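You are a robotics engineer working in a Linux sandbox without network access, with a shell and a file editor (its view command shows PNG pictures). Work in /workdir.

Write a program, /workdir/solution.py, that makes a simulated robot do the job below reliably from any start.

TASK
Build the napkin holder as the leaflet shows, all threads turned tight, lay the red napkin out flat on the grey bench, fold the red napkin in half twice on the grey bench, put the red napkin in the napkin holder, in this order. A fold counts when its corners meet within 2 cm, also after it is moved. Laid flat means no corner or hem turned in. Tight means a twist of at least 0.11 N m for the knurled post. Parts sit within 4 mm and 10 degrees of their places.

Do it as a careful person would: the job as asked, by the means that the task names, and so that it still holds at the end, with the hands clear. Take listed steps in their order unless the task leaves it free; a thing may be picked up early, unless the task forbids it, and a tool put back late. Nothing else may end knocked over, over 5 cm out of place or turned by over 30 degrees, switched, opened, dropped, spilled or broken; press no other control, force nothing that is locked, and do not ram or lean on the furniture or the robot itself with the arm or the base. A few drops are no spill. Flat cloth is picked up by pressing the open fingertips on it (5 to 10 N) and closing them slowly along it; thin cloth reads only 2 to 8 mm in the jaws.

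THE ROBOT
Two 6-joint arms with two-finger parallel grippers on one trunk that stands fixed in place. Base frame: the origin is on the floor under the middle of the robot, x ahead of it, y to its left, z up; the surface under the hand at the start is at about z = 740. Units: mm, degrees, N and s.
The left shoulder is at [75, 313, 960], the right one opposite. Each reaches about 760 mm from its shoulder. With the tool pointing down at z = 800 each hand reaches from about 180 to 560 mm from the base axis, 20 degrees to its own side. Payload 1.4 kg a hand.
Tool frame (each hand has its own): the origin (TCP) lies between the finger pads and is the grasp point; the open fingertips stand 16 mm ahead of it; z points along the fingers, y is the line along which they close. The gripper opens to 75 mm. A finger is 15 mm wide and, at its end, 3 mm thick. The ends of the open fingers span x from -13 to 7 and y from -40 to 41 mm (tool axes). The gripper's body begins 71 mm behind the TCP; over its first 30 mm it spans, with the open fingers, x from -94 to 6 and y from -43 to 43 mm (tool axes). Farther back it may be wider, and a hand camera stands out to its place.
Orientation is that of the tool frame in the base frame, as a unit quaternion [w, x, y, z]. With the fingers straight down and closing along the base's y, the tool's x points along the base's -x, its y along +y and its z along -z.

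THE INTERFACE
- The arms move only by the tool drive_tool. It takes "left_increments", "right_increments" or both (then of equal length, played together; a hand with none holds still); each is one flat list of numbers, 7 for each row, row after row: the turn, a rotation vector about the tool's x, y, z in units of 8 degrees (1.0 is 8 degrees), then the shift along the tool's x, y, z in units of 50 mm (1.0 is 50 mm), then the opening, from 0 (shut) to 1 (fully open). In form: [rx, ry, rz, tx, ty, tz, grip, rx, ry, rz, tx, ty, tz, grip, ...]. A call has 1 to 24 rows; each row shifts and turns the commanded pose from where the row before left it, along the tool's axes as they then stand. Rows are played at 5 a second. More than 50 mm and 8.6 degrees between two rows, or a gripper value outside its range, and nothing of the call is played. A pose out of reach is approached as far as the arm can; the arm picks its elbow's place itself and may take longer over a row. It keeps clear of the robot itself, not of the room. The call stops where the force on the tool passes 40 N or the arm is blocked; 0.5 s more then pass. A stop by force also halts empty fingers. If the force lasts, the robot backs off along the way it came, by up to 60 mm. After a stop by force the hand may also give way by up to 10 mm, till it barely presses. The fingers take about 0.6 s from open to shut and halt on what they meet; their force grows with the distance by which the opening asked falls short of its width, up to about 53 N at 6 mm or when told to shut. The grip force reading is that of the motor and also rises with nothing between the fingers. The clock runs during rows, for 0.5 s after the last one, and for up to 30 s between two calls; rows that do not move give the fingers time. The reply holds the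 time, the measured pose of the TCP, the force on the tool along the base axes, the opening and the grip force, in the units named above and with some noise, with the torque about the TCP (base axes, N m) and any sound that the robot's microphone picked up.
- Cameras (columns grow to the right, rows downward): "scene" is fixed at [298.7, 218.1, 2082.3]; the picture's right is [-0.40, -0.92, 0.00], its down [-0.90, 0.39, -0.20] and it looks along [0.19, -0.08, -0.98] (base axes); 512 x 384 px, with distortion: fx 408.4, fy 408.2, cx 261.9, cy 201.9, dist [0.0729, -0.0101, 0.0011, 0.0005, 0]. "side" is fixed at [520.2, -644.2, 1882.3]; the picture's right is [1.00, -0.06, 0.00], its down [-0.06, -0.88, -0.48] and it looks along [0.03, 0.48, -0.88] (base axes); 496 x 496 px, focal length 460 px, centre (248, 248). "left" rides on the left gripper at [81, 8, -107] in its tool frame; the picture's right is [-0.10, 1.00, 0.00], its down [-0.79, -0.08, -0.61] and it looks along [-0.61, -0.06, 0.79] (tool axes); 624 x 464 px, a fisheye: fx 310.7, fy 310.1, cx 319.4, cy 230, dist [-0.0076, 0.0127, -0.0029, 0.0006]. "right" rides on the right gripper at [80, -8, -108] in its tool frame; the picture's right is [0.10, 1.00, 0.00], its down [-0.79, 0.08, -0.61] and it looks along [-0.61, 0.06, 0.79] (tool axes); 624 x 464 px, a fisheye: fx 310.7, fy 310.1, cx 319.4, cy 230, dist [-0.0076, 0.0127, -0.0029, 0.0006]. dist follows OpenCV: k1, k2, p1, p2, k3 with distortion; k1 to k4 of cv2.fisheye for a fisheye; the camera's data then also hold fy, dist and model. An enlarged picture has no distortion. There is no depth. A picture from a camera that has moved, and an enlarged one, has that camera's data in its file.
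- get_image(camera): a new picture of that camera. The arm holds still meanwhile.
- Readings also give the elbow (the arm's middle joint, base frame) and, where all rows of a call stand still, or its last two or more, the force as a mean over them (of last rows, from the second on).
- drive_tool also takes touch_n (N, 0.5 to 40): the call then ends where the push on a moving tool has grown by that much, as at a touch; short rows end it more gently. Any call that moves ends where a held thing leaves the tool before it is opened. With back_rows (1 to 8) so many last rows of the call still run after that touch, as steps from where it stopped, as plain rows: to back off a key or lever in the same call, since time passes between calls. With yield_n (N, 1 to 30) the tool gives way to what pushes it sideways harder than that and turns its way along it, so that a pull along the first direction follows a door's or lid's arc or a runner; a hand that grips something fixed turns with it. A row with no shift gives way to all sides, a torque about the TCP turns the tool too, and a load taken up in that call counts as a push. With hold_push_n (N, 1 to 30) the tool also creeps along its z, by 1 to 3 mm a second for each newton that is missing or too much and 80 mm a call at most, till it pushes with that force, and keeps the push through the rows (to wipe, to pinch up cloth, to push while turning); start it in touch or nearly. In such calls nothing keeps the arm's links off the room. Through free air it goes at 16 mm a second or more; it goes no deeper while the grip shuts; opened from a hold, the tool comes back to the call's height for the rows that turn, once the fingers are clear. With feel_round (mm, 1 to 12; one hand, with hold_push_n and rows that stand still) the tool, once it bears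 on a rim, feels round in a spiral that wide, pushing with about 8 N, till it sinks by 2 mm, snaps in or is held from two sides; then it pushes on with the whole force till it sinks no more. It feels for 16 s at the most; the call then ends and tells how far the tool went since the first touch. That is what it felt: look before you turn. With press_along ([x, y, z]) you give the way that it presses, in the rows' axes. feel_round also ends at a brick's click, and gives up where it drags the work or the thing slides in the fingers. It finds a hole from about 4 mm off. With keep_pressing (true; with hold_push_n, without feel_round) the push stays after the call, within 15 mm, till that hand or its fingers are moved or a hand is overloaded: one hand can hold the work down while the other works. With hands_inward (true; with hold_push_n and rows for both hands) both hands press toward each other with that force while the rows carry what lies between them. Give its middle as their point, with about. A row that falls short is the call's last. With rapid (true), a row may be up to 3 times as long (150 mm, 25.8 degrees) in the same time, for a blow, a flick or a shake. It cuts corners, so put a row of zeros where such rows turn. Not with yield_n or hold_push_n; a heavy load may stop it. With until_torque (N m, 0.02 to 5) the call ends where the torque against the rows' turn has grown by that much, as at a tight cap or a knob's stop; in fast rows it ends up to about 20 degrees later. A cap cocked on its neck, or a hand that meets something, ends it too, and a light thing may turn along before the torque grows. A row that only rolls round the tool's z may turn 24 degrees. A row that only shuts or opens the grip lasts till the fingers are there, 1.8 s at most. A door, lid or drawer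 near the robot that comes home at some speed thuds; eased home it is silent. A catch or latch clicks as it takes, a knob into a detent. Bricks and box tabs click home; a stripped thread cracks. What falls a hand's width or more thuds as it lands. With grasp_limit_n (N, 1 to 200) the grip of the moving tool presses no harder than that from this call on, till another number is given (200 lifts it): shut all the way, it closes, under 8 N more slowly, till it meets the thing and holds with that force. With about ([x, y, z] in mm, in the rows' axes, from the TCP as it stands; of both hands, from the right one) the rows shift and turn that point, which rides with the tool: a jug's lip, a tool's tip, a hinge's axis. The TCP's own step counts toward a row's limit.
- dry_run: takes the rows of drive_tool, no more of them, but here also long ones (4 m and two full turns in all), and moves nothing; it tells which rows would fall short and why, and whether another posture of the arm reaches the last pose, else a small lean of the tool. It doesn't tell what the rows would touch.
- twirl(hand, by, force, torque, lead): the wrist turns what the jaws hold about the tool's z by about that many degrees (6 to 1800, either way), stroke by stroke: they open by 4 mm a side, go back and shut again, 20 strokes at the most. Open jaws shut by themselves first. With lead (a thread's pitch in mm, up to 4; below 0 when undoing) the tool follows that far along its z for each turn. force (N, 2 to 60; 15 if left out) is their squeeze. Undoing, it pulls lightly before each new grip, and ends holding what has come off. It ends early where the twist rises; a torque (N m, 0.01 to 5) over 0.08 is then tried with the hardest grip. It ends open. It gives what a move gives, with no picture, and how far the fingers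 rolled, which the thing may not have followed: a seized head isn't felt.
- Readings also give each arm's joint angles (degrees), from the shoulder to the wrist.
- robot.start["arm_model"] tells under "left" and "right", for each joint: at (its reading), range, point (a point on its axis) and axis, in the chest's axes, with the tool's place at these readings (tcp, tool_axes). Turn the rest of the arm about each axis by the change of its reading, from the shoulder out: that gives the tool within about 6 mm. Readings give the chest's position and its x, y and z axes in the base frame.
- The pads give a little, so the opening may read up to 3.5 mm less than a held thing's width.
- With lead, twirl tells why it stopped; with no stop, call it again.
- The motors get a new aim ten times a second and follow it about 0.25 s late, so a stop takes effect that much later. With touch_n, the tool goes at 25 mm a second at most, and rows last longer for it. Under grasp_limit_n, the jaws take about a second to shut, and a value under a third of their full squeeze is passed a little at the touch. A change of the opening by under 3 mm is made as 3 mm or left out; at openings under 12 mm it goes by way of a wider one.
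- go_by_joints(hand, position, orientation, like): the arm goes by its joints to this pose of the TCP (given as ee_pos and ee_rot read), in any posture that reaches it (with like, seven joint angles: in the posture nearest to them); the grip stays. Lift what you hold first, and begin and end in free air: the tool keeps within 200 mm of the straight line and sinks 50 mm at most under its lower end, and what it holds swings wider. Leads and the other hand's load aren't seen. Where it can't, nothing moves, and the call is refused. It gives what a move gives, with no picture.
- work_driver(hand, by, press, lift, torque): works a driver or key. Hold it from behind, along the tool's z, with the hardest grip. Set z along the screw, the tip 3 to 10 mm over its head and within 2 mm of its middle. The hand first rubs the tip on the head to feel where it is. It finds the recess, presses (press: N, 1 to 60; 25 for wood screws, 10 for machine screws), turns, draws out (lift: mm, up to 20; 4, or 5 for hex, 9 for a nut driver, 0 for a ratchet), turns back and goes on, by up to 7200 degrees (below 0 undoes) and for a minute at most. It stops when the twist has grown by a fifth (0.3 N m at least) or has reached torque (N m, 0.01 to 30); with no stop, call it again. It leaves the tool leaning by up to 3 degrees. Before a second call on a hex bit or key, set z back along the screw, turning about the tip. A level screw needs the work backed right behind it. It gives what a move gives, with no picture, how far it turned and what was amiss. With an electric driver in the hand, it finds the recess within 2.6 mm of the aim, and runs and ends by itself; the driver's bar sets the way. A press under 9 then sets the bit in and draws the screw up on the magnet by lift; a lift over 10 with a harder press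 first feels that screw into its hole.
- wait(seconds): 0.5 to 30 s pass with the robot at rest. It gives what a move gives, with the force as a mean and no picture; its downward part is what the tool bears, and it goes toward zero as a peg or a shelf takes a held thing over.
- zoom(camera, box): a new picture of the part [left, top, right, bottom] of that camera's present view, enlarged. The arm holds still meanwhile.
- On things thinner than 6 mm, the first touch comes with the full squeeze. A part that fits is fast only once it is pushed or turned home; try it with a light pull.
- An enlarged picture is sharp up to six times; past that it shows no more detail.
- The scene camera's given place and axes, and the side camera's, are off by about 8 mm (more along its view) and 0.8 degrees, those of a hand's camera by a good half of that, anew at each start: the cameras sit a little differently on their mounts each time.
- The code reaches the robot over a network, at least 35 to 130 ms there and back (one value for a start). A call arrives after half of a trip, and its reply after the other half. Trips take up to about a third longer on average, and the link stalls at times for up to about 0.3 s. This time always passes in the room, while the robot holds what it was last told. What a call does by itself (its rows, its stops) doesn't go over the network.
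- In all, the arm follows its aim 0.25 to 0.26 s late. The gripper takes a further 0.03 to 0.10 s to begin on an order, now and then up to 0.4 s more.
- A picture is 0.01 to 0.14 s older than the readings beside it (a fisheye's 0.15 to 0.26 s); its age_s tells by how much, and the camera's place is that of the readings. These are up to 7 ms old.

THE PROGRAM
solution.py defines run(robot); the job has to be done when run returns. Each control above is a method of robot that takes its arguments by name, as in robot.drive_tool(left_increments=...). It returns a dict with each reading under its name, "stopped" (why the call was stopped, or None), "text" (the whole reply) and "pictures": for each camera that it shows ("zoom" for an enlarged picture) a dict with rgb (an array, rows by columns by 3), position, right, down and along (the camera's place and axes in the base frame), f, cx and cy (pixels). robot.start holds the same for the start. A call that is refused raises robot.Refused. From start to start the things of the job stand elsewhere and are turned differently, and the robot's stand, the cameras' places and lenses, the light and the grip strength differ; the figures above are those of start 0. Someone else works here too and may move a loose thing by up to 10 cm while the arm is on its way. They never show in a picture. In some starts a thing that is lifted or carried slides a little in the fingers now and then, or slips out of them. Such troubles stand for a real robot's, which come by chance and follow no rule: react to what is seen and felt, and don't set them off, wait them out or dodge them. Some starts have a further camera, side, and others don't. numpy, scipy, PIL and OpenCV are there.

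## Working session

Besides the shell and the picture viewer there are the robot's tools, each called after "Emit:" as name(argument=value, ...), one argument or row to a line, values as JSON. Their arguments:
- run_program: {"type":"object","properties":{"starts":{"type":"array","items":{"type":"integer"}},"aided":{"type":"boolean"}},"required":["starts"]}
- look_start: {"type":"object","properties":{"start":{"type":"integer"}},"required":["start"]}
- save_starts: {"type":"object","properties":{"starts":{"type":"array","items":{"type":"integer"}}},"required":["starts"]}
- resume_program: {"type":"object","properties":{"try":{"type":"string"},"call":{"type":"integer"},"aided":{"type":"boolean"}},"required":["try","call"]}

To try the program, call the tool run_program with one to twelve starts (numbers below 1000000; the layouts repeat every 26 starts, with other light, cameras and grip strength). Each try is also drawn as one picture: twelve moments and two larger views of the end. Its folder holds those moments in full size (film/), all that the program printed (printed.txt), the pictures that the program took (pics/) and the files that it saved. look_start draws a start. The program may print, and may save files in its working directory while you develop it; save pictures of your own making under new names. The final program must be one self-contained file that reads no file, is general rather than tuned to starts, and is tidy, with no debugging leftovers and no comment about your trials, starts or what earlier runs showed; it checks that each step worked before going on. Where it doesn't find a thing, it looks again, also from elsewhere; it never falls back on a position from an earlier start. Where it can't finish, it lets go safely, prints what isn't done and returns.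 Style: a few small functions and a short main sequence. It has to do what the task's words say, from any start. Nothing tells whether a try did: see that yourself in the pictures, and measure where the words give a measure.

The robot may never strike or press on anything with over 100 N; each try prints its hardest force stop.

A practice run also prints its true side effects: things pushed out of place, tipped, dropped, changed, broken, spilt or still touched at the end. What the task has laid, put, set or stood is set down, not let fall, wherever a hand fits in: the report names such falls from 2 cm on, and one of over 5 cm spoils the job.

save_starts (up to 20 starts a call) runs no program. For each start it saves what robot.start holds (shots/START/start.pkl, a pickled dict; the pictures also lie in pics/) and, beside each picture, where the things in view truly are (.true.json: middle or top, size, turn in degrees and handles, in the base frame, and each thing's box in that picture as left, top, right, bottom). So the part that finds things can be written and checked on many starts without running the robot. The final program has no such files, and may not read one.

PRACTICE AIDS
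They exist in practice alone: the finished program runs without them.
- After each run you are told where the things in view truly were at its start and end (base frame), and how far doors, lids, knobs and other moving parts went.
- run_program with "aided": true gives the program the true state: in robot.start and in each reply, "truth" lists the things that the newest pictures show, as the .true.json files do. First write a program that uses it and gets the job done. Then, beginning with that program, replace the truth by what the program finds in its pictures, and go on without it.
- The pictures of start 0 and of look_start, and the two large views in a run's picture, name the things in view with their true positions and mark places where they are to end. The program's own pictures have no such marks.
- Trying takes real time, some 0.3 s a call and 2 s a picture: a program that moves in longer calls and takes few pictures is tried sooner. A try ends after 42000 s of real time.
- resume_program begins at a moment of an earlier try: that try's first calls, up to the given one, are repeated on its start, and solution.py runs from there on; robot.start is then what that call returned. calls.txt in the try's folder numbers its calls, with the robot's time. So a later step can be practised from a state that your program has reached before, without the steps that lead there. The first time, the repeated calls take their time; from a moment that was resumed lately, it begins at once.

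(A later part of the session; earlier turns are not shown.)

```bash
cd /workdir/dev && ../py jp.py 156 3 0.8 "(0,0,624,464)" 132/n09_shut_right 80/n09_shut_right 185/n13_shut_right 159/n24_shut_right 184/n10_shut_right 107/n13_shut_right; cd ..; for s in 132 80 185 159 184 81 55; do echo == $s; awk '/STORY st[05]/{f=1} f&&/pinched|seen|ST hang|ST laid|STORY F/{print} /STORY R/{f=0}' runs/156_start$s/log.txt | cut -c1-110 | head -22; done; sed -n 1,80p dev/devtail.py
```

```text
== 132
ST laid   6 376 x 192  -56  -56  185 y  79 -203 -201   79 z -1  -1   0   0
STORY F
   seen left [-3 -1] 0.99405056 0.81317138671875
   seen right [ 4 10] 0.82359326 0.9122314453125
   pinched left tilt -0.6 width 1.9 miss 3.2
   pinched right tilt -0.6 width 2.7 miss -0.7
ST hang  24  45 x  -6    7   -0  -29 y  80   99  109   78 z-175 -167 -155 -170 stretch 5.0
ST laid  15  38 x 169  166  157  154 y  77  107  113   77 z -1  -1  -1  -1
ST laid  15  38 x 169  166  157  154 y  77  107  113   77 z -1  -1  -1  -1
== 80
ST laid  15 377 x 190  -59  -62  178 y  85 -196 -195   77 z -1  -1   0   0
STORY F
   seen left [-3 -4] 0.9891646 0.80596923828125
   seen right [ 9 18] 0.8381972 0.9158935546875
   pinched left tilt -0.6 width 2.8 miss 0.4
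   pinched right tilt -0.6 width 3.9 miss 0.4
ST hang  25  51 x  -5   15   17  -29 y  80   91   79   65 z-182 -172 -171 -171 stretch 0.0
ST laid  12  42 x 177  170  172  159 y  85  102   90   61 z -1  -1   1  -2
ST laid  12  42 x 177  170  172  159 y  85  102   90   61 z -1  -1   1  -2
== 185
ST laid  27 376 x 187  -57  -56  164 y  76 -209 -202   89 z -1  -1   1   0
STORY F
   seen left [-4 -2] 0.989606 0.8078367248062015
   seen right [2 6] 0.87013876 0.8905029296875
   pinched left tilt -0.6 width 2.2 miss -3.8
   pinched right tilt -0.6 width 2.5 miss 8.0
   seen right [-5  7] 0.82615757 0.88262939453125
   pinched right tilt -1.7 width 2.5 miss -3.0
ST hang  18  46 x  -7   19   24  -14 y  67   81   70   50 z-177 -174 -174 -179 stretch 0.0
ST laid  15  39 x 166  170  173  167 y  67   89   80   50 z -1  -1   2  -1
ST laid  15  39 x 166  170  173  167 y  67   89   80   50 z -1  -1   2  -1
== 159
ST laid  11 376 x 185  -52  -56  176 y  79 -212 -203   82 z -1  -1   3   0
STORY F
   seen left [-4 -1] 0.9945609 0.7843386627906976
   seen right [2 9] 0.9034299 0.883056640625
   pinched left tilt -0.6 width 3.6 miss 0.2
   pinched right tilt -0.6 width 2.1 miss 3.5
ST hang  12  20 x  -1   14   11   -4 y  85   81   71   79 z-178 -176 -171 -176 stretch 0.0
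ST laid   8  11 x 174  175  172  167 y  88   88   78   85 z -1   0   4  -1
ST laid   8  11 x 174  175  172  167 y  88   88   78   85 z -1   0   4  -1
== 184
ST laid   7 377 x 184  -53  -53  177 y  79 -214 -214   78 z -1  -1   0   0
STORY F
   seen left [-5 -1] 0.9958524 0.805908203125
   seen right [ 3 15] 0.85876936 0.88702392578125
   pinched left tilt -0.6 width 0.0 miss 19.3
   pinched right tilt -0.6 width 1.5 miss -2.0
   seen left [-1  2] 0.96994877 0.7939453125
   pinched left tilt -1.9 width 0.0 miss -1.3
   seen left [-1 -3] 0.9785496 0.808349609375
   pinched left tilt -1.7 width 4.9 miss 0.9
   seen left [-2  2] 0.89588064 0.8023681640625
   pinched left tilt -1.8 width 4.6 miss 2.5
ST laid   6 353 x -15  314  313  -16 y 106  -22  -22  100 z -1  -1   0   0
STORY F
   seen left [-5 -1] 0.98724556 0.799297480620155
   seen right [-1 10] 0.9090316 0.890869140625
   pinched left tilt -0.6 width 2.7 miss -4.8
   pinched right tilt -0.6 width 1.9 miss -4.7
ST hang  22  50 x  -8   16   26  -21 y  90   83   97   81 z-163 -169 -155 -161 stretch 0.0
ST laid   8  18 x 163  175  167  157 y  92   90   99   88 z -1  -1  -1  -1
ST laid   8  18 x 163  175  167  157 y  92   90   99   88 z -1  -1  -1  -1
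== 81
ST laid  11 375 x 184  -59  -58  173 y  76 -209 -209   78 z -1  -1   0   0
STORY F
   seen left [-2  1] 0.991044 0.8092296511627907
   seen right [-3  8] 0.8383041 0.90386962890625
   pinched left tilt -0.6 width 0.0 miss 15.2
   pinched right tilt -0.6 width 4.2 miss 3.1
   seen left [-7  4] 0.91044635 0.7982679263565892
   pinched left tilt -1.9 width 0.0 miss 8.9
   seen left [-5  2] 0.9096323 0.812015503875969
   pinched left tilt -3.2 width 0.0 miss 6.9
   seen left [-2  2] 0.89874554 0.8105014534883721
   pinched left tilt -4.2 width 0.8 miss -20.3
ST laid  14 344 x  23  332  322   17 y  77  -71  -61   68 z -1  -1  -1   0
STORY F
   seen left [-2  0] 0.973113 0.8109253875968992
   seen right [-3 13] 0.86700946 0.89630126953125
   pinched left tilt -0.6 width 0.0 miss -9.5
   pinched right tilt -0.6 width 2.1 miss -5.7
   seen left [-17   7] 0.79286873 0.8016593992248062
   pinched left tilt 0.7 width 1.5 miss 8.7
   seen left [ 1 -9] 0.7382999 0.8071705426356589
   pinched left tilt -0.5 width 1.5 miss 9.2
== 55
ST laid  19 373 x 187  -52  -59  170 y  81 -203 -199   86 z -1  -1  -1   5
STORY F
   seen left [-2  1] 0.99434453 0.80548095703125
   seen right [ 6 17] 0.8511896 0.90252685546875
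   pinched left tilt -0.6 width 2.0 miss -4.5
   pinched right tilt -0.6 width 1.8 miss 8.7
   seen right [-8 12] 0.7341238 0.89727783203125
   pinched right tilt -1.8 width 1.8 miss -20.7
   seen right [-3  5] 0.7508522 0.899169921875
   pinched right tilt -0.5 width 2.0 miss -13.5
   seen right [-5  5] 0.7133168 0.89837646484375
   pinched right tilt 0.8 width 4.9 miss -6.1
ST laid  19 347 x  -3  289  291   -9 y  82  -96 -103   65 z -1  -1  -1   6
STORY F
   seen left [-2  0] 0.95187706 0.81756591796875
   seen right [ 1 10] 0.7447932 0.9097900390625
   pinched left tilt -0.6 width 2.2 miss 2.5
   pinched right tilt -0.6 width 2.9 miss -10.5
   seen right [-5 17] 0.7471299 0.88922119140625
   pinched right tilt 0.7 width 5.4 miss 6.8
   seen right [-4 18] 0.78309155 0.89874267578125
   pinched right tilt -0.3 width 5.2 miss 8.5


import pickle as _pk, time as _tm
np.set_printoptions(precision=1, suppress=True, linewidth=170)
class _Log:
    """dev wrapper: records every call"""
    def __init__(s, robot):
        s._r = robot; s.start = robot.start; s.Refused = robot.Refused; s.n = 0; s.last = robot.start; s.truth = robot.start.get('truth', [])
        s.f = open('calls.pkl', 'wb'); _pk.dump(('start', {}, robot.start), s.f); s.t0 = _tm.time()
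    def __getattr__(s, name):
        def call(**k):
            r = getattr(s._r, name)(**k); s.n += 1; s.last = r
            if 'truth' in r: s.truth = r['truth']
            _pk.dump((name, k, r), s.f); s.f.flush()
            if r.get('stopped'): print('   [%d stopped] %s' % (s.n, r['stopped'][:150]))
            for key in r:
                if 'sound' in key or 'heard' in key: print('   [%d %s] %s' % (s.n, key, r[key]))
            return r
        return call
def things(rig, name):
    return [t for t in rig.robot.truth if t['name'] == name]
class _P(_pk.Pickler):
    def persistent_id(s, o):
        if isinstance(o, _Log): return 'robot'
        if isinstance(o, type) and globals().get(o.__name__) is o: return 'G:' + o.__name__
    def reducer_override(s, o):
        if globals().get(type(o).__name__) is type(o) and not isinstance(o, (_Log, tuple)):
            d = dict(o.__dict__)
            if isinstance(o, View): d['tones'] = {}
            return (object.__new__, (type(o),), d)
        return NotImplemented
def checkpoint(room, name, extra=None):
    n = room.rig.robot.n
    with open(f'ck_{n}.pkl', 'wb') as f: _P(f).dump((room, extra, n))
    print(f'[checkpoint {name}: call {n}]')
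def restore(robot, run, n):
    class U(_pk.Unpickler):
        def persistent_load(s, i): return robot if i == 'robot' else globals()[i[2:]]
    room, extra, robot.n = U(open(f'/workdir/runs/{run}/ck_{n}.pkl', 'rb')).load()
    return room, extra
def keep(view, name):
    cv2.imwrite(name + '.png', view.rgb[..., ::-1])
    d = {k: v for k, v in view.__dict__.items() if k not in ('tones', 'hand')}; d['hand'] = view.hand.name if view.hand else None
    _pk.dump(d, open(name + '.pk', 'wb'))
import os as _os
def start_no(): return int(_os.getcwd().split('start')[-1].split('_')[0])
def surveyed(robot):
    """dev: survey with cache per start number"""
    path = f'/workdir/cache/{start_no()}.pkl'
    room = Room(robot); rig = room.rig
    if _os.path.exists(path):
        d = _pk.load(open(path, 'rb'))
        room.bench, room.holder, room.board, rig.scene_pose = d['room']
        for h in rig.hands: h.offsets, h.base, h.mount = d[h.name]
        for h in rig.hands: h.follow(h.arc(rest_pose(h)) + [rest_pose(h)])
    else:
        survey(room)
        _pk.dump({'room': (room.bench, room.holder, room.board, rig.scene_pose), **{h.name: (h.offsets, h.base, h.mount) for h in rig.hands}}, open(path, 'wb'))
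    robot.get_image(camera='scene')
    t = [t for t in robot.truth if t['name'] == 'napkin holder' and 'centre' in t]
    b = [t for t in robot.truth if t['name'] == 'rail board']
    room.off = np.zeros(3)
    if t: room.off[:2] = (at(room.holder) - t[0]['centre'])[:2] if not b else ((at(room.holder) - t[0]['centre'] + at(room.board) - b[0]['centre']) / 2)[:2]
    return room
def true_corners(room):
    room.rig.robot.get_image(camera='scene')
    n = things(room.rig, 'red napkin')[0]
    return np.array(n['own_corners']) + room.off, n['lies_open']
def see(room, name=None, low=(180, -330), high=(760, 400)):
    rig = room.rig; v = rig.overview()
    if not hasattr(room, 'grey'):
        P = Plan(v, 740, (0, -900), (1000, 600), 10.0); room.grey = np.median(P.logs[P.seen & within(P.points, room.bench, BENCH_SIZE / 2)], 0)
    z = rig.zoom(v, box((low[0], high[0]), (low[1], high[1]), (740,)))
    z.truth = [t for t in rig.robot.truth if t['name'] == 'red napkin']; z.grey = room.grey; z.off = room.off
    if name: keep(z, name)
    return Cloth(room, z)
def clock(room, what):
    print(f'{what}: sim {room.rig.reply["time"]:.0f} real {_tm.time() - room.rig.robot.t0:.0f} call {room.rig.robot.n}')
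import traceback as _tb, builtins as _bi
_logf = open('log.txt', 'w')
```

View /workdir/a.png

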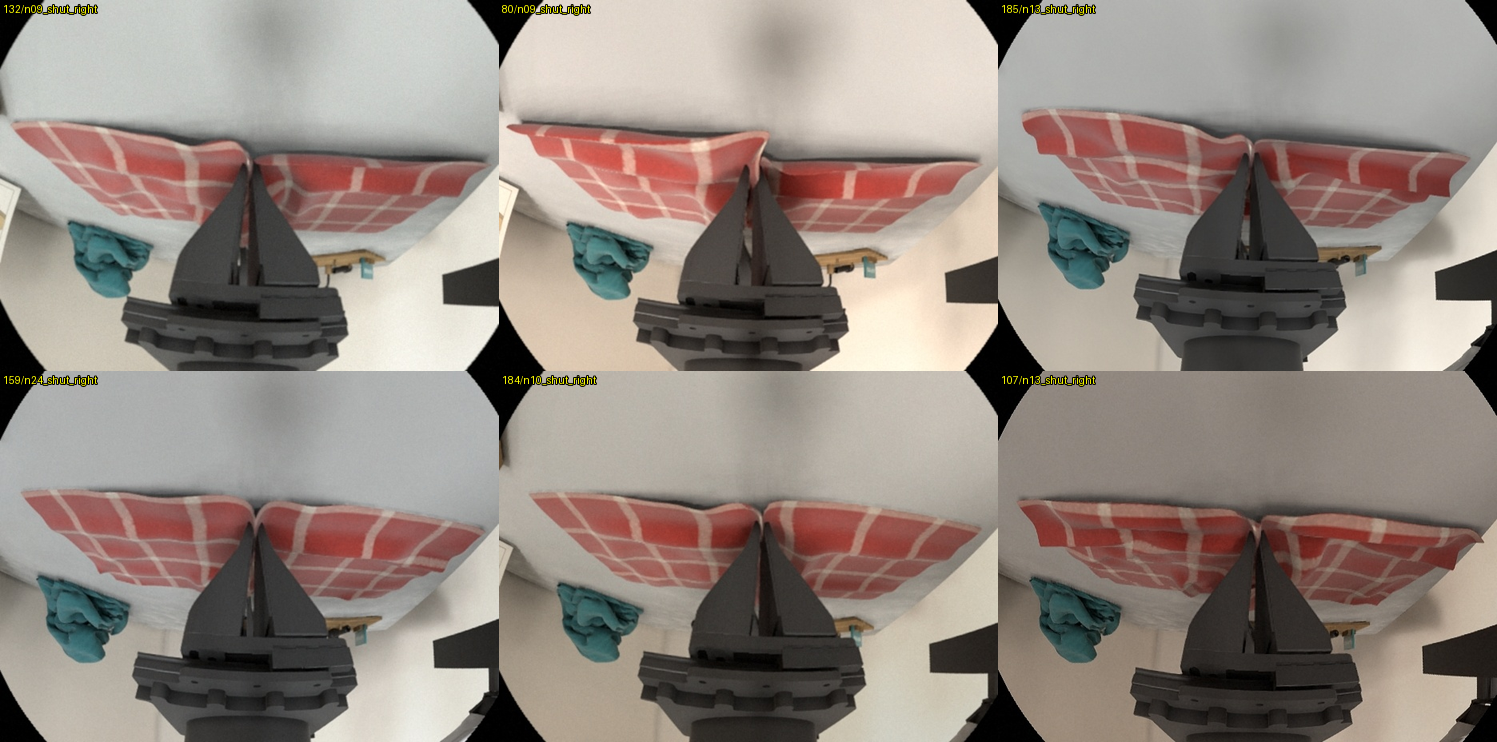

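```bash
cd /workdir && cat > dev/f2s.py <<'E'
# all brim second folds: last right/left hand pictures with shut jaws before the twice-folded sample
from util import *
import re,glob
S=[('122_start3','a',12),('152_start3','f2',14),('154_start47','n18',17),('154_start38','n15',22),('154_start43','n15',28),('154_start48','n17',30),('155_start89','n12',28),('155_start81','n29',35),('141_start30','n27',52)]
ims=[];labs=[]
for run,name,g in S:
    cs=calls(run); v=kept(run,name)
    k=[i for i,c in enumerate(cs) if c[0]=='zoom' and c[2]['pictures']['zoom']['rgb'].shape==v.rgb.shape and np.array_equal(c[2]['pictures']['zoom']['rgb'],v.rgb)][0]
    js=[i for i in range(k) if cs[i][0]=='get_image' and cs[i][1]['camera']=='right' and cs[i][2]['right_grip_width']<7 and cs[i][2]['right_ee_pos'][2]<800]
    if not js: print(run,'none'); continue
    r=cs[js[-1]][2]; ims.append(r['pictures']['right']['rgb'][80:340]); labs.append(f"{run} gap {g} R {r['right_grip_width']} L {r['left_grip_width']}")
    del cs
mont(ims,'/workdir/a.png',3,0.8,labs)
E
cd dev && time ../py f2s.py; cat ../tests/t5.py | head -40
```

```text
VARS = [dict(p=12, inset=10, leans=(20, 27), open=48, press=9, inside=12, lopen=52)]
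R0 = 122
def edge_view(room, h, name):
    v = h.picture(); z = room.rig.zoom(v, carry(h.pose, box((0, -25), (-45, 45), (-25, 45)))); keep(z, name)
def state(room, frame):
    room.rig.robot.get_image(camera='scene'); tc = tcs(room); p = carry(inv(frame), tc)
    return f'{pair_gaps(tc)[-1]:3d} x' + ' '.join('%4.0f' % v for v in p[:, 0]) + ' y' + ' '.join('%4.0f' % v for v in np.abs(p[:, 1])) + ' z' + ' '.join('%3.0f' % v for v in p[:, 2]) + f' {[h.width for h in room.rig.hands]}'
cur = {}
def watch_pinch(rig, name):
    if cur.get('O'):
        edge_view(cur['d'].room, cur['O'], tag[0] + name)
        if name == 'shut': say(' shut', state(cur['d'].room, cur['d'].start))
def watch_hang(d):
    if cur.get('O'): say(' hang', state(d.room, d.end)); edge_view(d.room, cur['O'], tag[0] + 'hang')
def watch_down(d): pass
def go(room, c, d, name):
    tag[0] = name; mark(c, d); cur['d'] = d; cur['O'] = next((h for h, g in d.grips.items() if g[1].brim), None)
    say(name, state(room, d.start), round(d.cost)); d.play(c); c = look(room, name); say(' laid', state(room, d.end)); return c
def phase(cloth, pinch):
    steps = np.arange(-75, 75); aside = np.arange(8, 24, 2)[:, None] * square_to(pinch.closing) * np.sign(square_to(pinch.closing) @ (cloth.centre - pinch.place))
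    return wave_shift(stripe_wave(cloth.read(cloth.red, strip(pinch.place, pinch.closing, steps, aside)), steps))
def plan_fold1(room, c, var):
    frame, size = c.rectangle(); k = np.abs(frame[1, :2]).argmax(); way = frame[:2, k]
    return fold_drape(room, [middle_pinch(c, at(frame)[:2] + s * size[k] / 2 * way, -s * way, SIDE_INSET, var['p'] / 2) for s in (1, -1)])
def plan_fold2(room, c, opened, var):
    frame, size = c.rectangle(); way = frame[:2, 0] * np.sign(frame[:2, 0] @ opened)
    ps = [middle_pinch(c, at(frame)[:2] + s * size[0] / 2 * way, -s * way, i)._replace(opening=var['open'], press=var['press']) for s, i in ((1, var['inset']), (-1, 14))]
    ps[0] = ps[0]._replace(brim=True, leans=var['leans'])
    ph = np.array([phase(c, p) for p in ps]); print('   phases', ph)
    return fold_drape(room, [p._replace(place=p.place + (f - ph.mean()) * p.closing) for p, f in zip(ps, ph)])
def crease_pinches(cloth, inward, opened, var):
    frame, size = cloth.rectangle()
    inward = max([*frame[:2, :2].T, *-frame[:2, :2].T], key=lambda way: way @ inward); out = []
    for s, inset in ((1, var['inset']), (-1, 16)):
        way = square_to(inward) * s * np.sign(square_to(inward) @ opened)
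        line = cloth.centre + 70 * way - np.arange(140)[::-1, None] * inward
        p = line[np.argmax(cloth.read(cloth.depth, line) > 0)]
        line = p + 30 * inward + np.arange(0, 50, 0.5)[::-1, None] * way
        p = line[np.argmax(cloth.read(cloth.depth, line) > 0)] - inset * way + (var['inside'] - 30) * inward
        out.append(Pinch(p, -inward, opening=var['lopen'], press=7))Traceback (most recent call last):
  File "/workdir/dev/f2s.py", line 7, in <module>
    cs=calls(run); v=kept(run,name)
  File "/workdir/dev/util.py", line 10, in calls
    f=open(f'/workdir/runs/{run}/calls.pkl','rb'); out=[]
FileNotFoundError: [Errno 2] No such file or directory: '/workdir/runs/122_start3/calls.pkl'

real	0m0.839s
user	0m1.000s
sys	0m0.040s
```

View /workdir/a.png

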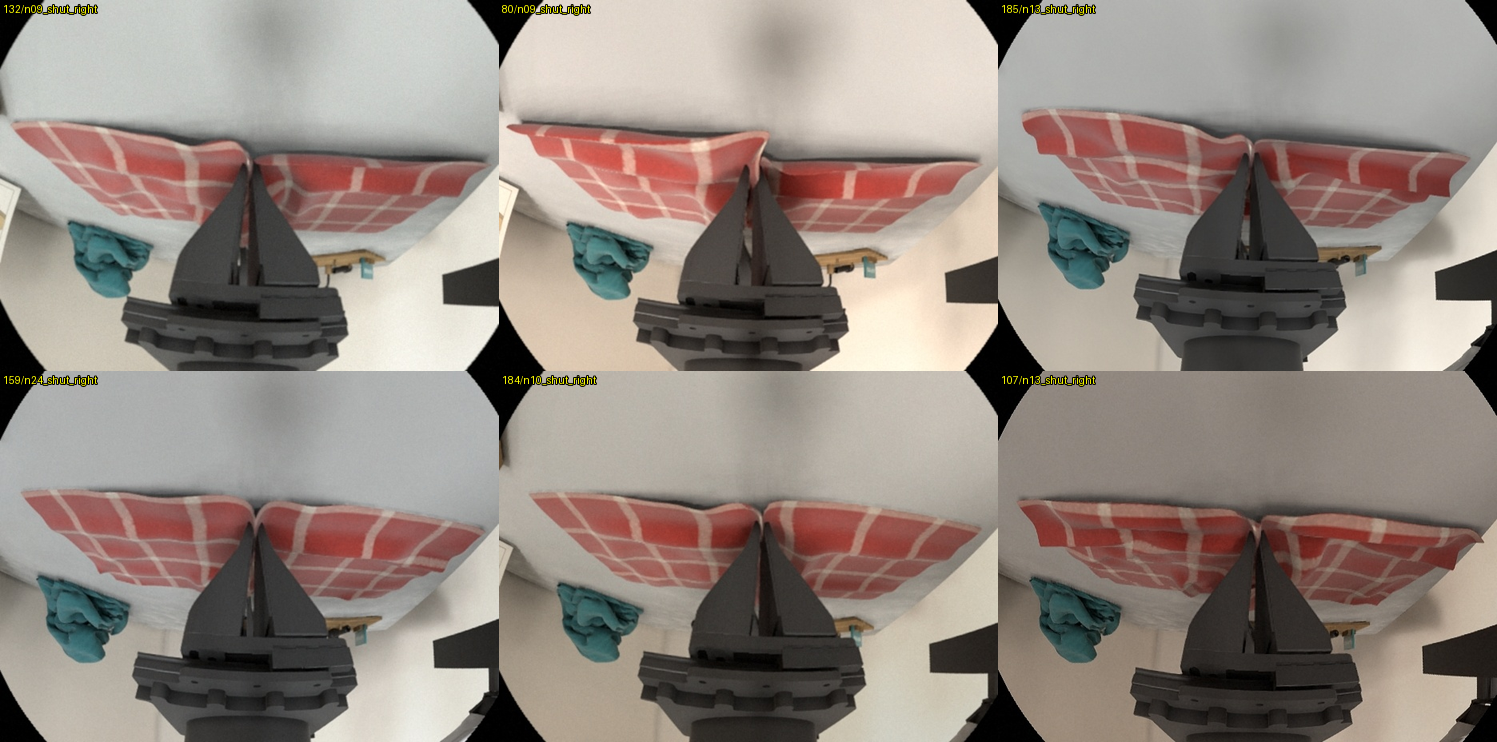

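```bash
cd /workdir/dev && sed -i "s/^    cs=calls(run); v=kept/    if not os.path.exists(f'\/workdir\/runs\/{run}\/calls.pkl'): continue\n    cs=calls(run); v=kept/; s/^import re,glob/import re,glob,os/" f2s.py && time ../py f2s.py; df -h /workdir | tail -1; cd ..; for r in 122_start3 152_start3 154_start47 154_start38 154_start43 154_start48 155_start89 155_start81; do echo == $r; grep -h "seen right\|pinched" runs/$r/log.txt | grep -B1 "tilt -" | cut -c1-60 | head -8; done
```

```text
/dev/vda        252G   26G   56G  32% /
== 122_start3
== 152_start3
== 154_start47
   seen right [2 6] 0.798032 0.87908935546875
   pinched left tilt -0.6 width 3.6 miss -0.6
   pinched right tilt -0.6 width 2.4 miss -0.9
== 154_start38
   seen right [-1  1] 0.7809643 0.8779296875
   pinched left tilt -0.6 width 3.2 miss 0.8
   pinched right tilt -0.6 width 1.9 miss 0.9
== 154_start43
   seen right [1 5] 0.8722586 0.8585205078125
   pinched left tilt -0.6 width 2.2 miss -0.2
   pinched right tilt -0.6 width 3.0 miss 4.8
== 154_start48
   seen right [-4  5] 0.7692785 0.8651123046875
   pinched left tilt -0.6 width 2.1 miss 4.5
   pinched right tilt -0.6 width 2.3 miss -11.5
== 155_start89
   seen right [-2  2] 0.97004545 0.890869140625
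   pinched left tilt -0.6 width 1.9 miss 1.9
   pinched right tilt -0.6 width 1.7 miss 7.7
   seen right [-9 12] 0.85134417 0.887451171875
   pinched right tilt -1.7 width 1.7 miss -3.6
--
   seen right [-3  2] 0.9457173 0.8843994140625
   pinched left tilt -0.6 width 1.7 miss 0.5
== 155_start81
   seen right [-4  8] 0.9313222 0.89617919921875
   pinched left tilt -0.6 width 1.7 miss 0.8
   pinched right tilt -0.6 width 1.9 miss 1.6
--
   seen right [-5  5] 0.83912057 0.8876953125
   pinched left tilt -0.6 width 0.0 miss 12.7
   pinched right tilt -0.6 width 1.9 miss 3.5
   pinched left tilt -1.9 width 3.6 miss -11.7Traceback (most recent call last):
  File "/workdir/dev/f2s.py", line 10, in <module>
    js=[i for i in range(k) if cs[i][0]=='get_image' and cs[i][1]['camera']=='right' and cs[i][2]['right_grip_width']<7 and cs[i][2]['right_ee_pos'][2]<800]
                                                                                         ~~~~~~~~^^^^^^^^^^^^^^^^^^^^
KeyError: 'right_grip_width'

real	0m1.125s
user	0m1.233s
sys	0m0.062s
```

View /workdir/a.png

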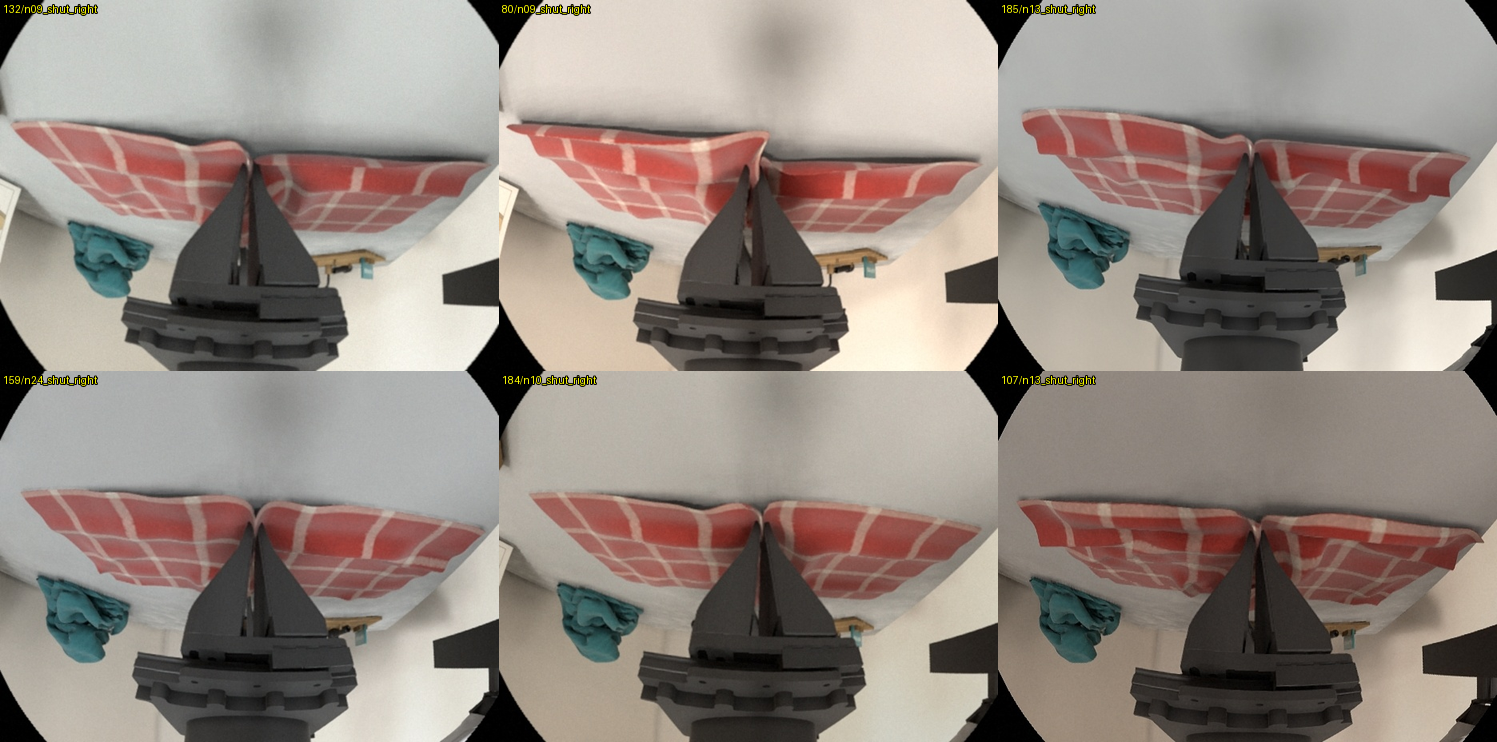

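```bash
cd /workdir/dev && ../py - <<'E'
s=open('f2s.py').read()
s=s.replace("    js=[","    R={};last=None\n    for i,c in enumerate(cs):\n        last=c[2] if 'right_grip_width' in c[2] else last; R[i]=last\n    js=[").replace("cs[i][2]['right_grip_width']<7 and cs[i][2]['right_ee_pos']","R[i]['right_grip_width']<7 and R[i]['right_ee_pos']").replace("r=cs[js[-1]][2];","r={**R[js[-1]],**cs[js[-1]][2]};")
open('f2s.py','w').write(s)
E
rm -f ../a.png; ../py f2s.py; ls -la ../a.png
```

```text
-rw-r--r-- 1 agent agent 1120210 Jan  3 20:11 ../a.png
```

View /workdir/a.png

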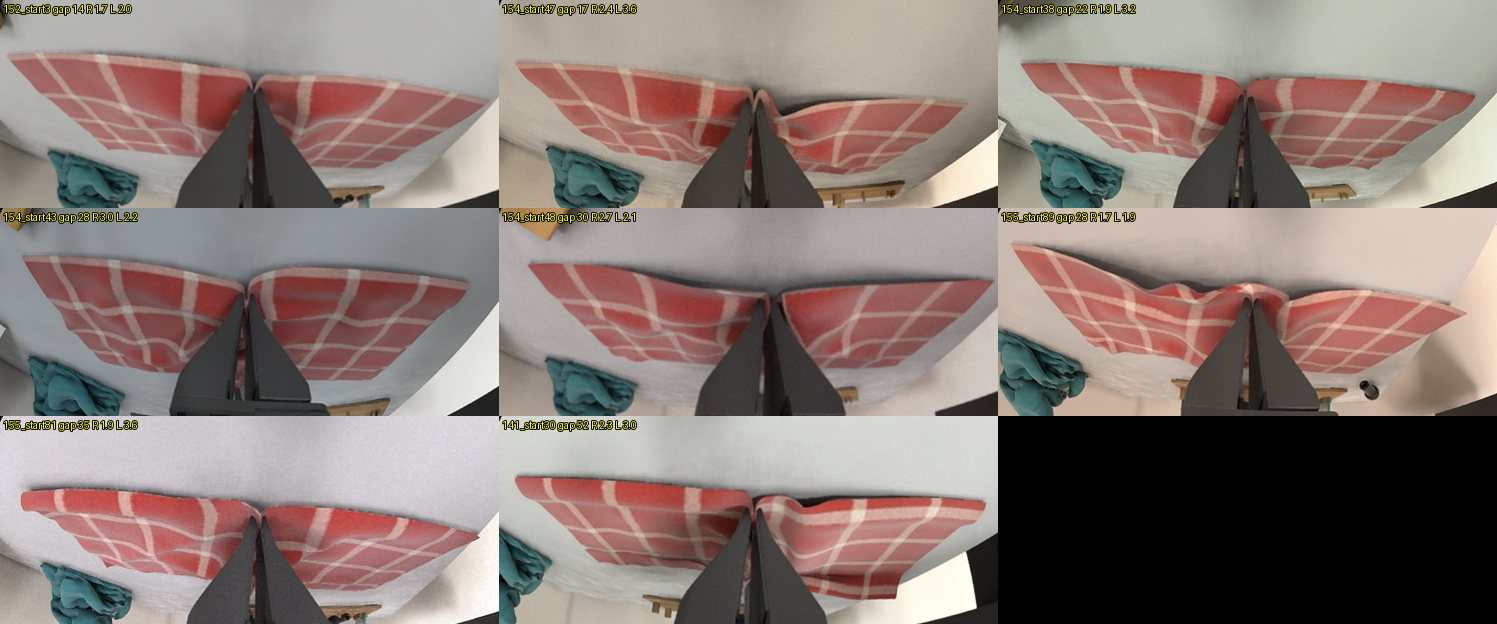

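```bash
cd /workdir/dev && cat > f2l.py <<'E'
# first left pinch of second folds: pictures before and after
from util import *
import re
ims=[];labs=[]
for it in sys.argv[2:]:
    s,name=it.split('/'); run=f'{sys.argv[1]}_start{s}'; cs=calls(run)
    k=int(re.search(rf'checkpoint {name}: call (\d+)',open(f'/workdir/runs/{run}/log.txt').read())[1]); last=None; got=[]
    for i in range(k-30,len(cs)):
        c=cs[i]; last=c[2] if 'left_grip_width' in c[2] else last
        if i>k and c[0]=='get_image' and c[1]['camera']=='left':
            got.append((c[2]['pictures']['left']['rgb'],last['left_grip_width']))
            if last['left_grip_width']<10: break
    for im,w in got[-2:]: ims.append(im[110:330,160:480]); labs.append(f'{it} {w}')
    del cs
mont(ims,'/workdir/a.png',4,1.25,labs)
E
rm -f ../a.png; ../py f2l.py 156 184/n09 81/n08 132/n09 80/n09 159/n24 184/n10
```

```text
(no output)
```

View /workdir/a.png

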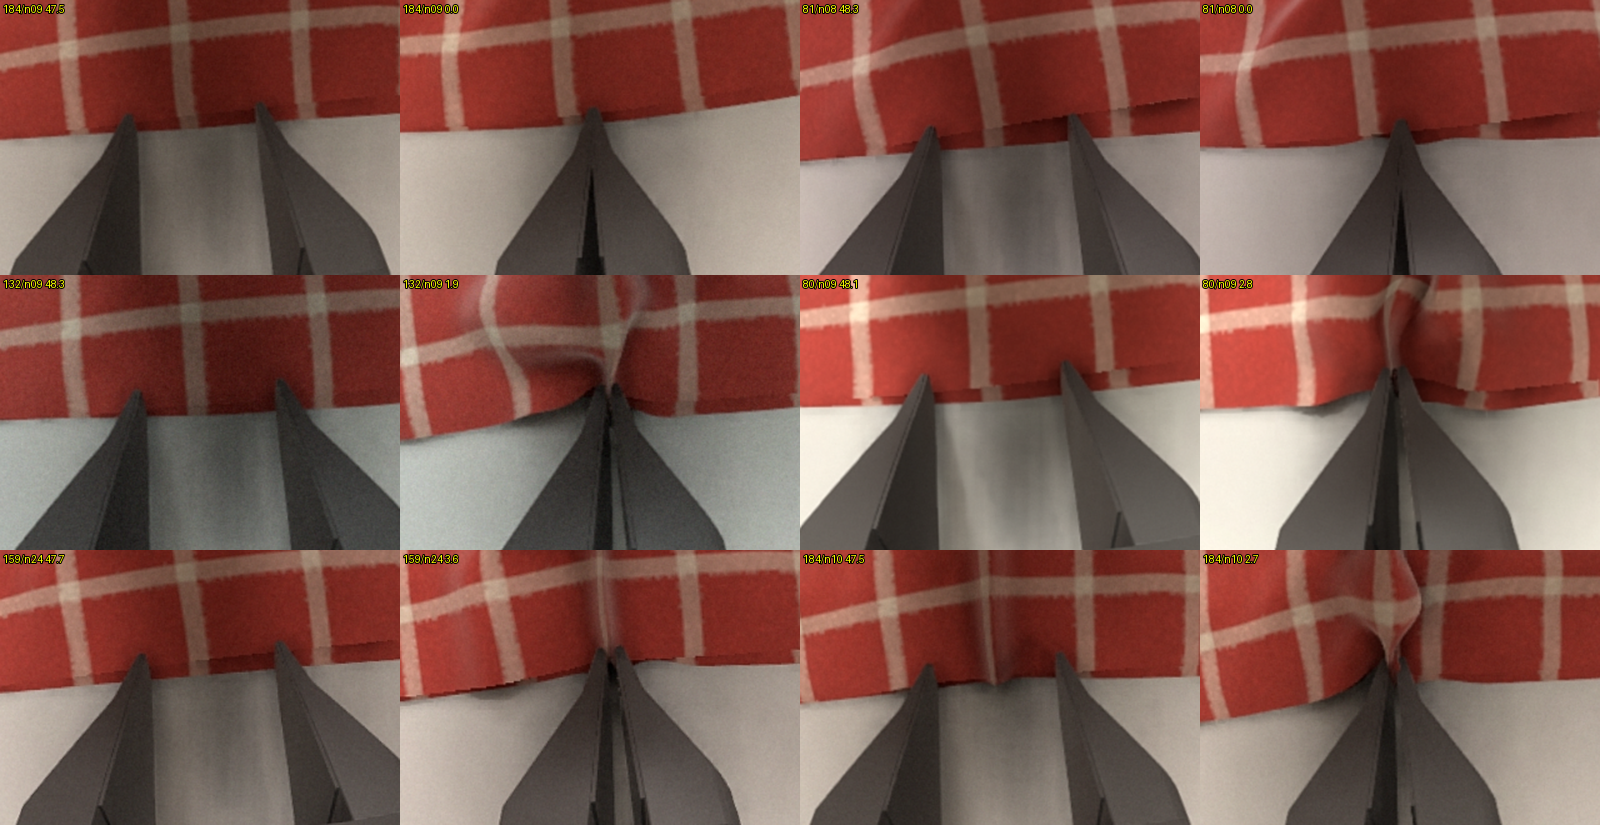

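```bash
cd /workdir && for d in runs/156_start* runs/154_start*; do echo -n "$(basename $d): "; grep -h "seen right" $d/log.txt | sed 's/\[ */[/' | awk '$5>0.965{printf "%s,%s ",$3,$4}' | cut -c1-110; echo; done | grep -v "^$"; grep -n "def expect" -B14 -A5 src/a_geometry.py; grep -n "def hand_balls" -B2 -A14 src/*.py | cut -d- -f3-; sed -n 80,140p dev/devtail.py; grep -n "trace\|_t\b\|truth_" src/*.py | cut -c1-150
```

```text
156_start106: [-2,1] 
156_start107: [-3,-2] 
156_start132: 
156_start133: [-1,1] [-1,1] [-2,0] [-1,0] [-1,-1] [-1,0] [-2,0] [-1,1] 
156_start158: [-1,2] [-2,1] [1,2] [0,1] [-2,0] 
156_start159: [-1,-2] [-2,-1] 
156_start184: [-1,0] 
156_start185: [-2,0] [-2,1] [1,1] 
156_start54: [-1,2] 
156_start55: 
156_start80: [-1,6] 
156_start81: [-5,-1] 
154_start34: [-7,2] 
154_start36: [-2,2] [-1,1] 
154_start38: [-1,-1] 
154_start40: 
154_start41: [0,0] [0,0] [0,0] [-1,0] [0,0] [0,0] 
154_start43: [-1,-1] [0,-1] 
154_start45: 
154_start46: [-1,0] [-1,2] [-2,2] [-1,4] 
154_start47: [-1,-1] [-1,0] [-1,-1] 
154_start48: 
154_start49: [2,3] [2,1] 
154_start50: [-2,-2] 
21-
22-class Failed(Exception):
23-    """A step did not work."""
24-
25-
26-class Mishap(Failed):
27-    """A step went amiss, and may be tried again."""
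28-
29-
30-def require(good, otherwise):
31-    if not good:
32-        raise Mishap(otherwise)
33-
34-
35:def expect(good, otherwise):
36-    if not good:
37-        raise Failed(otherwise)
38-
39-
40-def unit(v):

@functools.lru_cache(64)
src/a_zshapes.py:54:def hand_balls(width):
    """Balls (centre, radius) that cover the hand and wrist, in the tool's frame."""
    balls = []
    for z, low, thick in ((14, -7, 3), (7, -12, 4.5), (0, -17, 5.5), (-10, -25, 7.5), (-20, -33, 11.5),
                          (-32, -42, 16), (-46, -56, 22), (-60, -92, 25)):
        radius = thick / 2
        for x in np.linspace(low + radius, 7 - radius, int((7 - low) / max(thick, 7)) + 2):
            balls += [(x, s * (width / 2 + radius), z, radius) for s in (1, -1)]
    balls += [(x, y, -84, 17) for x in (-76, -44, -12) for y in (-30, 0, 30)]
    balls += [(-44, 0, z, 34) for z in (-115, -145)] + [(-44, 0, -180, 46), (-44, 0, -225, 50)]
    balls += [(x, 0, -120, 10) for x in (10, 30, 50, 70)] + [(90, 0, -118, 28)]
    return np.array(balls)
_logf = open('log.txt', 'w')
def print(*a, **k):
    _bi.print(*a, file=_logf, flush=True)
def say(*a):
    print(*a); _bi.print(*a)
def guard(f):
    def run(robot):
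        try: f(_Log(robot))
        except Exception as e:
            print(_tb.format_exc()); say('EXC', repr(e)[:150], [f'{x.name}:{x.lineno}' for x in _tb.extract_tb(e.__traceback__)[-4:]])
    return run
_tn = [0]
def trace(sights, name):
    sights = sights if isinstance(sights, list) else [sights]
    for v in {id(s.view): s.view for s in sights}.values():
        im = v.rgb.copy()
        for s in sights:
            if s.view is not v: continue
            for u in v.pixels(s.contour(4.0)[0]): cv2.circle(im, tuple(int(a * 16) for a in u), 14, (255, 0, 255), -1, cv2.LINE_AA, 4)
            if len(s.rays):
                for u, o in zip(v.pixels(s.rays), np.abs(s.misses()) < 2.5 * s.noise): cv2.circle(im, tuple(int(a * 16) for a in u), 14, (0, 255, 0) if o else (255, 0, 0), -1, cv2.LINE_AA, 4)
        cv2.putText(im, f'{_tn[0]} {name}', (4, v.size[1] - 8), 0, 0.7, (255, 255, 0), 2)
        cv2.imwrite(f't{_tn[0]:03d}.jpg', im[..., ::-1]); print(f'   t{_tn[0]} {name}'); _tn[0] += 1
def truth_of(room, part):
    name = {'post': 'knurled post', 'rail': 'wire rail'}.get(part.kind.name, part.kind.name)
    c = [t for t in things(room.rig, name) if 'centre' in t]
    if not c: return 'no truth'
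    t = min(c, key=lambda t: norm(t['centre'] - part.middle))
    return f"err {part.middle - t['centre'] - getattr(room, 'off', 0)} tilt {np.degrees(np.arccos(part.pose[2, 2])):.0f}/{t['tilt']}"
def truth_at(room, part, seat):
    name = {'post': 'knurled post', 'rail': 'wire rail'}.get(part.kind.name, part.kind.name)
    c = [t for t in things(room.rig, name) if 'centre' in t]; H = [t for t in things(room.rig, 'napkin holder') if 'centre' in t]
    if not c or not H: return 'no truth'
    t = min(c, key=lambda t: norm(t['centre'] - part.middle)); H = flat_pose(*H[0]['centre'][:2], H[0]['yaw'])
    S = min(H @ part.seat @ part.kind.turns, key=lambda s: apart(s, seat)[1])
    return f"E {carry(inv(seat), part.middle) - carry(inv(S), t['centre'])} tilt {np.degrees(np.arccos((inv(seat) @ part.pose)[2, 2])):.0f}/{t['tilt']}"
src/a_vision.py:164:def trace(sights, name):
src/d_survey.py:94:        trace(sight, f"{found[-1][0]:.2f}")
src/d_survey.py:134:        trace(sight, f"{name} {share:.2f}")
src/e_parts.py:236:            best, _t = (share, resolve(sight.body)), sight
src/e_parts.py:239:    trace(_t if best[0] else sight, f"{part.kind.name} {best[0]:.2f} a{attempt}")
src/e_parts.py:248:        print("      ", truth_of(room, part))
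src/e_parts.py:257:    trace(sight, f"board {share:.2f}")
src/f_assemble.py:315:    trace(sight, f"holder {share:.2f}")
src/f_assemble.py:353:    trace(sights[1::2] + own, f"seat {np.round([s.matched() / max(20, s.expected) for s in sights + own], 2)}")
src/f_assemble.py:358:    print("   seen", untwist(inv(seat) @ part.pose), truth_at(room, part, seat))
src/f_assemble.py:418:        print("   push", kind.name, number, untwist(inv(seat) @ part.pose), hand.force, round(heights[number], 1), truth_of(room
```

```bash
cd /workdir && cp -r src src_bak_2015 && sed -n 222,260p src/e_parts.py && sed -n 160,166p src/a_vision.py && sed -n 1,21p src/a_geometry.py && sed -n 150,206p src/d_survey.py && cat tests/fakefeed.py dev/fake.py | head -120
```

```text
def match(room, part, near, mm, degrees, axes=np.eye(4)):
    """How well a picture shows a part near its pose, which is doubtful by so much along and about the axes; and the pose that fits best."""
    middle, chance = pose(part.middle, axes), np.random.default_rng(0)
    camera = [near.tool, near.hand.mount] if near.hand else [near.pose]
    hiding, reach = screens(room, near, camera, part), 2 * np.max(mm) * near.focal[0] / norm(part.middle - at(near.pose))
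    whole = len(Sight(near, camera, [part.pose], part.kind.solids).contour(4.0)[0])
    best = (0.0, part.pose)
    for attempt in range(8):
        guess = Unknown(middle, mm, degrees)
        guess.step = chance.normal(0, 0.6 * (attempt > 1), 6)
        sight = Sight(near, camera, [guess, inv(middle) @ part.pose], part.kind.solids, hiding)
        share = fit([sight], [guess], np.geomspace(np.clip(reach / (3 if attempt else 1), 6, 90), 2, 10))
        share *= min(1, sight.expected / max(40, 0.2 * whole))
        if share > best[0]:
            best, _t = (share, resolve(sight.body)), sight
        if best[0] > 0.8 or (attempt > 1 and best[0] < 0.3):
            break
    trace(_t if best[0] else sight, f"{part.kind.name} {best[0]:.2f} a{attempt}")
    return best


def measure(room, part, view, mm, degrees, axes=np.eye(4), least=0.62):
    """Correct a part's pose from a picture; tells whether it was seen."""
    share, found = match(room, part, enlarge(room, view, part, 2 * np.max(mm) + 3), mm, degrees, axes)
    if share > least:
        part.pose = found
        print("      ", truth_of(room, part))
    return share > least


def sight_board(room, view):
    """How well a hand's camera shows the parts board about where it lay, and the pose that fits best."""
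    camera, board = [view.tool, view.hand.mount], Unknown(room.board, (9, 9, 4), (1.5, 1.5, 2.5))
    sight = Sight(view, camera, [board], BOARD, own_hand(view, camera) + [([board, p.stand], p.kind.solids) for p in room.parts if p.on_board])
    share = fit([sight], [board], WIDE_SEARCH)
    trace(sight, f"board {share:.2f}")
    return share, board.value


                unknown.step, unknown.covariance = steps[own], spread[own, own] * np.outer(unknown.spread, unknown.spread)
    return sum(s.matched() for s in sights) / max(20, sum(s.expected for s in sights))


def trace(sights, name):
    pass
"""Build the napkin holder, spread the red napkin, fold it twice and lay it in the holder."""
import collections
import contextlib
import functools
import itertools
import re

import cv2
import numpy as np
from scipy import ndimage
from scipy.optimize import least_squares
from scipy.spatial.transform import Rotation

# ---------------------------------------------------------------- geometry
# Poses are 4 x 4 matrices in the base frame; lengths are in mm, angles in degrees.

BENCH_Z = 740.0
X, Y, Z = np.eye(3)
DOWN = np.diag([-1.0, 1.0, -1.0, 1.0])


        arms = {hand: (x[9 * i:9 * i + 6], x[9 * i + 6:9 * i + 9]) for i, hand in enumerate(self.room.rig.hands)}
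        boards = {name: self.guesses[i] @ flat_pose(*x[18 + 3 * i:21 + 3 * i], z=0) for i, name in enumerate(("holder", "board"))}
        return arms, boards, self.guesses[2] @ twist(x[24:])

    def errors(self, x):
        arms, boards, scene = self.unpack(x)
        out = [x]
        for hand, joints, name, seen, weight in self.sightings:
            camera = moved(forward(hand.side, joints + arms[hand][0]), arms[hand][1]) if hand else scene
            error = weight @ untwist(inv(boards[name] @ seen) @ camera)
            out.append(error / (1 + error @ error / 25) ** 0.25)
        return np.concatenate(out)

    def solve(self):
        self.x = least_squares(self.errors, self.x, method="lm", xtol=1e-3, ftol=1e-3).x
        arms, boards, self.room.rig.scene_pose = self.unpack(self.x)
        self.room.holder, self.room.board = boards["holder"], boards["board"]
        for hand, (offsets, base) in arms.items():
            hand.offsets, hand.base = offsets, base


def varied_lookouts(room, hand, point, distances, count):
    """Poses that see the point from above, with joint angles as unlike each other as can be."""
    tools = lookouts(room, hand, point, distances, 880)
    steep = -gaze_of(hand, tools, point)[:, 2] if len(tools) else np.zeros(0)
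    tools = tools[steep > min(0.75, steep.max(initial=0) - 0.1)]
    joints, chosen = hand.joints(tools) * [2, 1, 1, 1, 1, 0.5], []
    gaps = np.full(len(tools), np.inf)
    while len(chosen) < min(count, len(tools)):
        chosen.append(int(gaps.argmax()) if chosen else int(norm(joints - joints.mean(0)).argmin()))
        gaps = np.minimum(gaps, norm(joints - joints[chosen[-1]]))
    return tools[sorted(chosen, key=lambda i: joints[i, 5])]


def survey(room):
    """Find the bench, the holder and the parts board, and calibrate arms and cameras on them."""
    rig = room.rig
    room.bench = find_bench(View(rig.robot.start["pictures"]["scene"]))
    room.holder, room.board = find_boards(room)
    calibration = Calibration(room)
    for hand, own, far in ((rig.right, "holder", "board"), (rig.left, "board", "holder")):
        views = [look_at(room, hand, at(getattr(room, own)), 380, lowest=900)]
        for opening in (40, JAW_SPAN):
            hand.jaws(opening)
            views.append(hand.picture())
        calibrate_mount(hand, views)
        good = 0
        for name, distances, count in ((own, (300, 400), 6), (far, (450, 560), 2)):
            for tool in varied_lookouts(room, hand, at(getattr(room, name)), distances, count):
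                with contextlib.suppress(Failed):
                    travel(room, hand, tool)
                good += calibration.add(hand.picture(), name, WIDE_SEARCH if good < 3 else NEAR_SEARCH)
        if good < 3:
            raise Failed(f"the {hand.name} camera does not show the boards")
        park(room, hand)
    calibration.add_scene()
    find_clutter(room)
import sys; sys.path.insert(0, '/workdir/dev')
import fake as _fk
def surveyed(robot):
    room, _ = restore(robot, '152_start3', 167); robot._r.__init__(room); return room
def lies_still(*a): return True
def relocate_boards(*a): pass
def find_clutter(*a): pass
def off_middle(*a): return 1.0
def seen_shift(h, c, p, g): return g
_state = ['flat']
def find_napkin(room):
    park(room, *room.rig.hands); last = story[-1].rstrip('*') if story else ''
    s = _state[0] = {'F': 'f1' if _state[0] == 'flat' else 'f2', 'w': 'w', 'T': 't', 'R': 's' if _state[0] in ('f2', 's') else 'f1', 'STOW': 's', 'u': 'flat', 'r': 'flat', 'H': 'flat'}.get(last, _state[0])
    run = '144_start3' if s in ('flat', 'f1') else '152_start3'
    v = room.rig.last_zoom = _fk.kept(run, s); v.hand = None; room.rig.robot.truth = v.truth; c = _fk.cl(run, s)
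    if story.count('F') > 2: raise Stop()
    return Cloth(c.plan, v.grey)
# a robot that goes where it is told: smoke tests of the handling code on kept pictures
import lib, time, sys, re
from vc import *
from sync import step
class Fake:
    Refused=KeyError
    def __init__(s,room,widths=(2.5,)):
        s.room=room; s.cmd={h.name:h.command.copy() for h in room.rig.hands}; s.w={h.name:h.width for h in room.rig.hands}; s.start=shot(3); s.widths=itertools.cycle(widths); s.n=0
        for h in room.rig.hands: h.squeeze=0
    def reply(s):
        r={'stopped':None,'text':'','time':0}
        for h,T in s.cmd.items():
            x,y,z,w=Rotation.from_matrix(T[:3,:3]).as_quat(); r.update({h+'_ee_pos':at(T),h+'_ee_rot':[w,x,y,z],h+'_grip_width':s.w[h],h+'_grasp_force':50,h+'_wrist_force':[0,0,0]})
        return r
    def drive_tool(s,**k):
        s.n+=1
        for h in s.cmd:
            rows=np.reshape(k.get(h+'_increments',[]),(-1,7)); m=3 if k.get('rapid') else 1
            assert len(rows)<=24 and all(norm(r[:3])*8<8.6*m and norm(r[3:6])<m for r in rows)
            for row in rows: s.cmd[h]=step(s.cmd[h],row); s.w[h]=row[6]*75 or (s.w[h] if s.w[h]<9 else next(s.widths))
        return s.reply()
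    def wait(s,**k): return s.reply()
    def get_image(s,camera): return s.start
def setup(run,n,widths=(2.5,)):
    room=ck(run,n); room.rig.robot=Fake(room,widths)
    for p in room.parts: p.kind={'post':POST,'rail':RAIL}.get(p.kind.name,PLATE); p.balls=p.kind.balls
    lib.lies_still=lambda *a: True; lib.checkpoint=lambda *a: None; lib.relocate_boards=lambda *a: None
    return room
def feed(pics):
    it=iter(pics)
    def find(room):
        park(room,*room.rig.hands); run,name=next(it); c=cl(run,name); print('LOOK',name,c.open,round(c.share,2),round(time.process_time())); return c
    lib.find_napkin=find
def built(run): return int(re.search(r'checkpoint built: call (\d+)',open(f'/workdir/runs/{run}/log.txt').read())[1])
```

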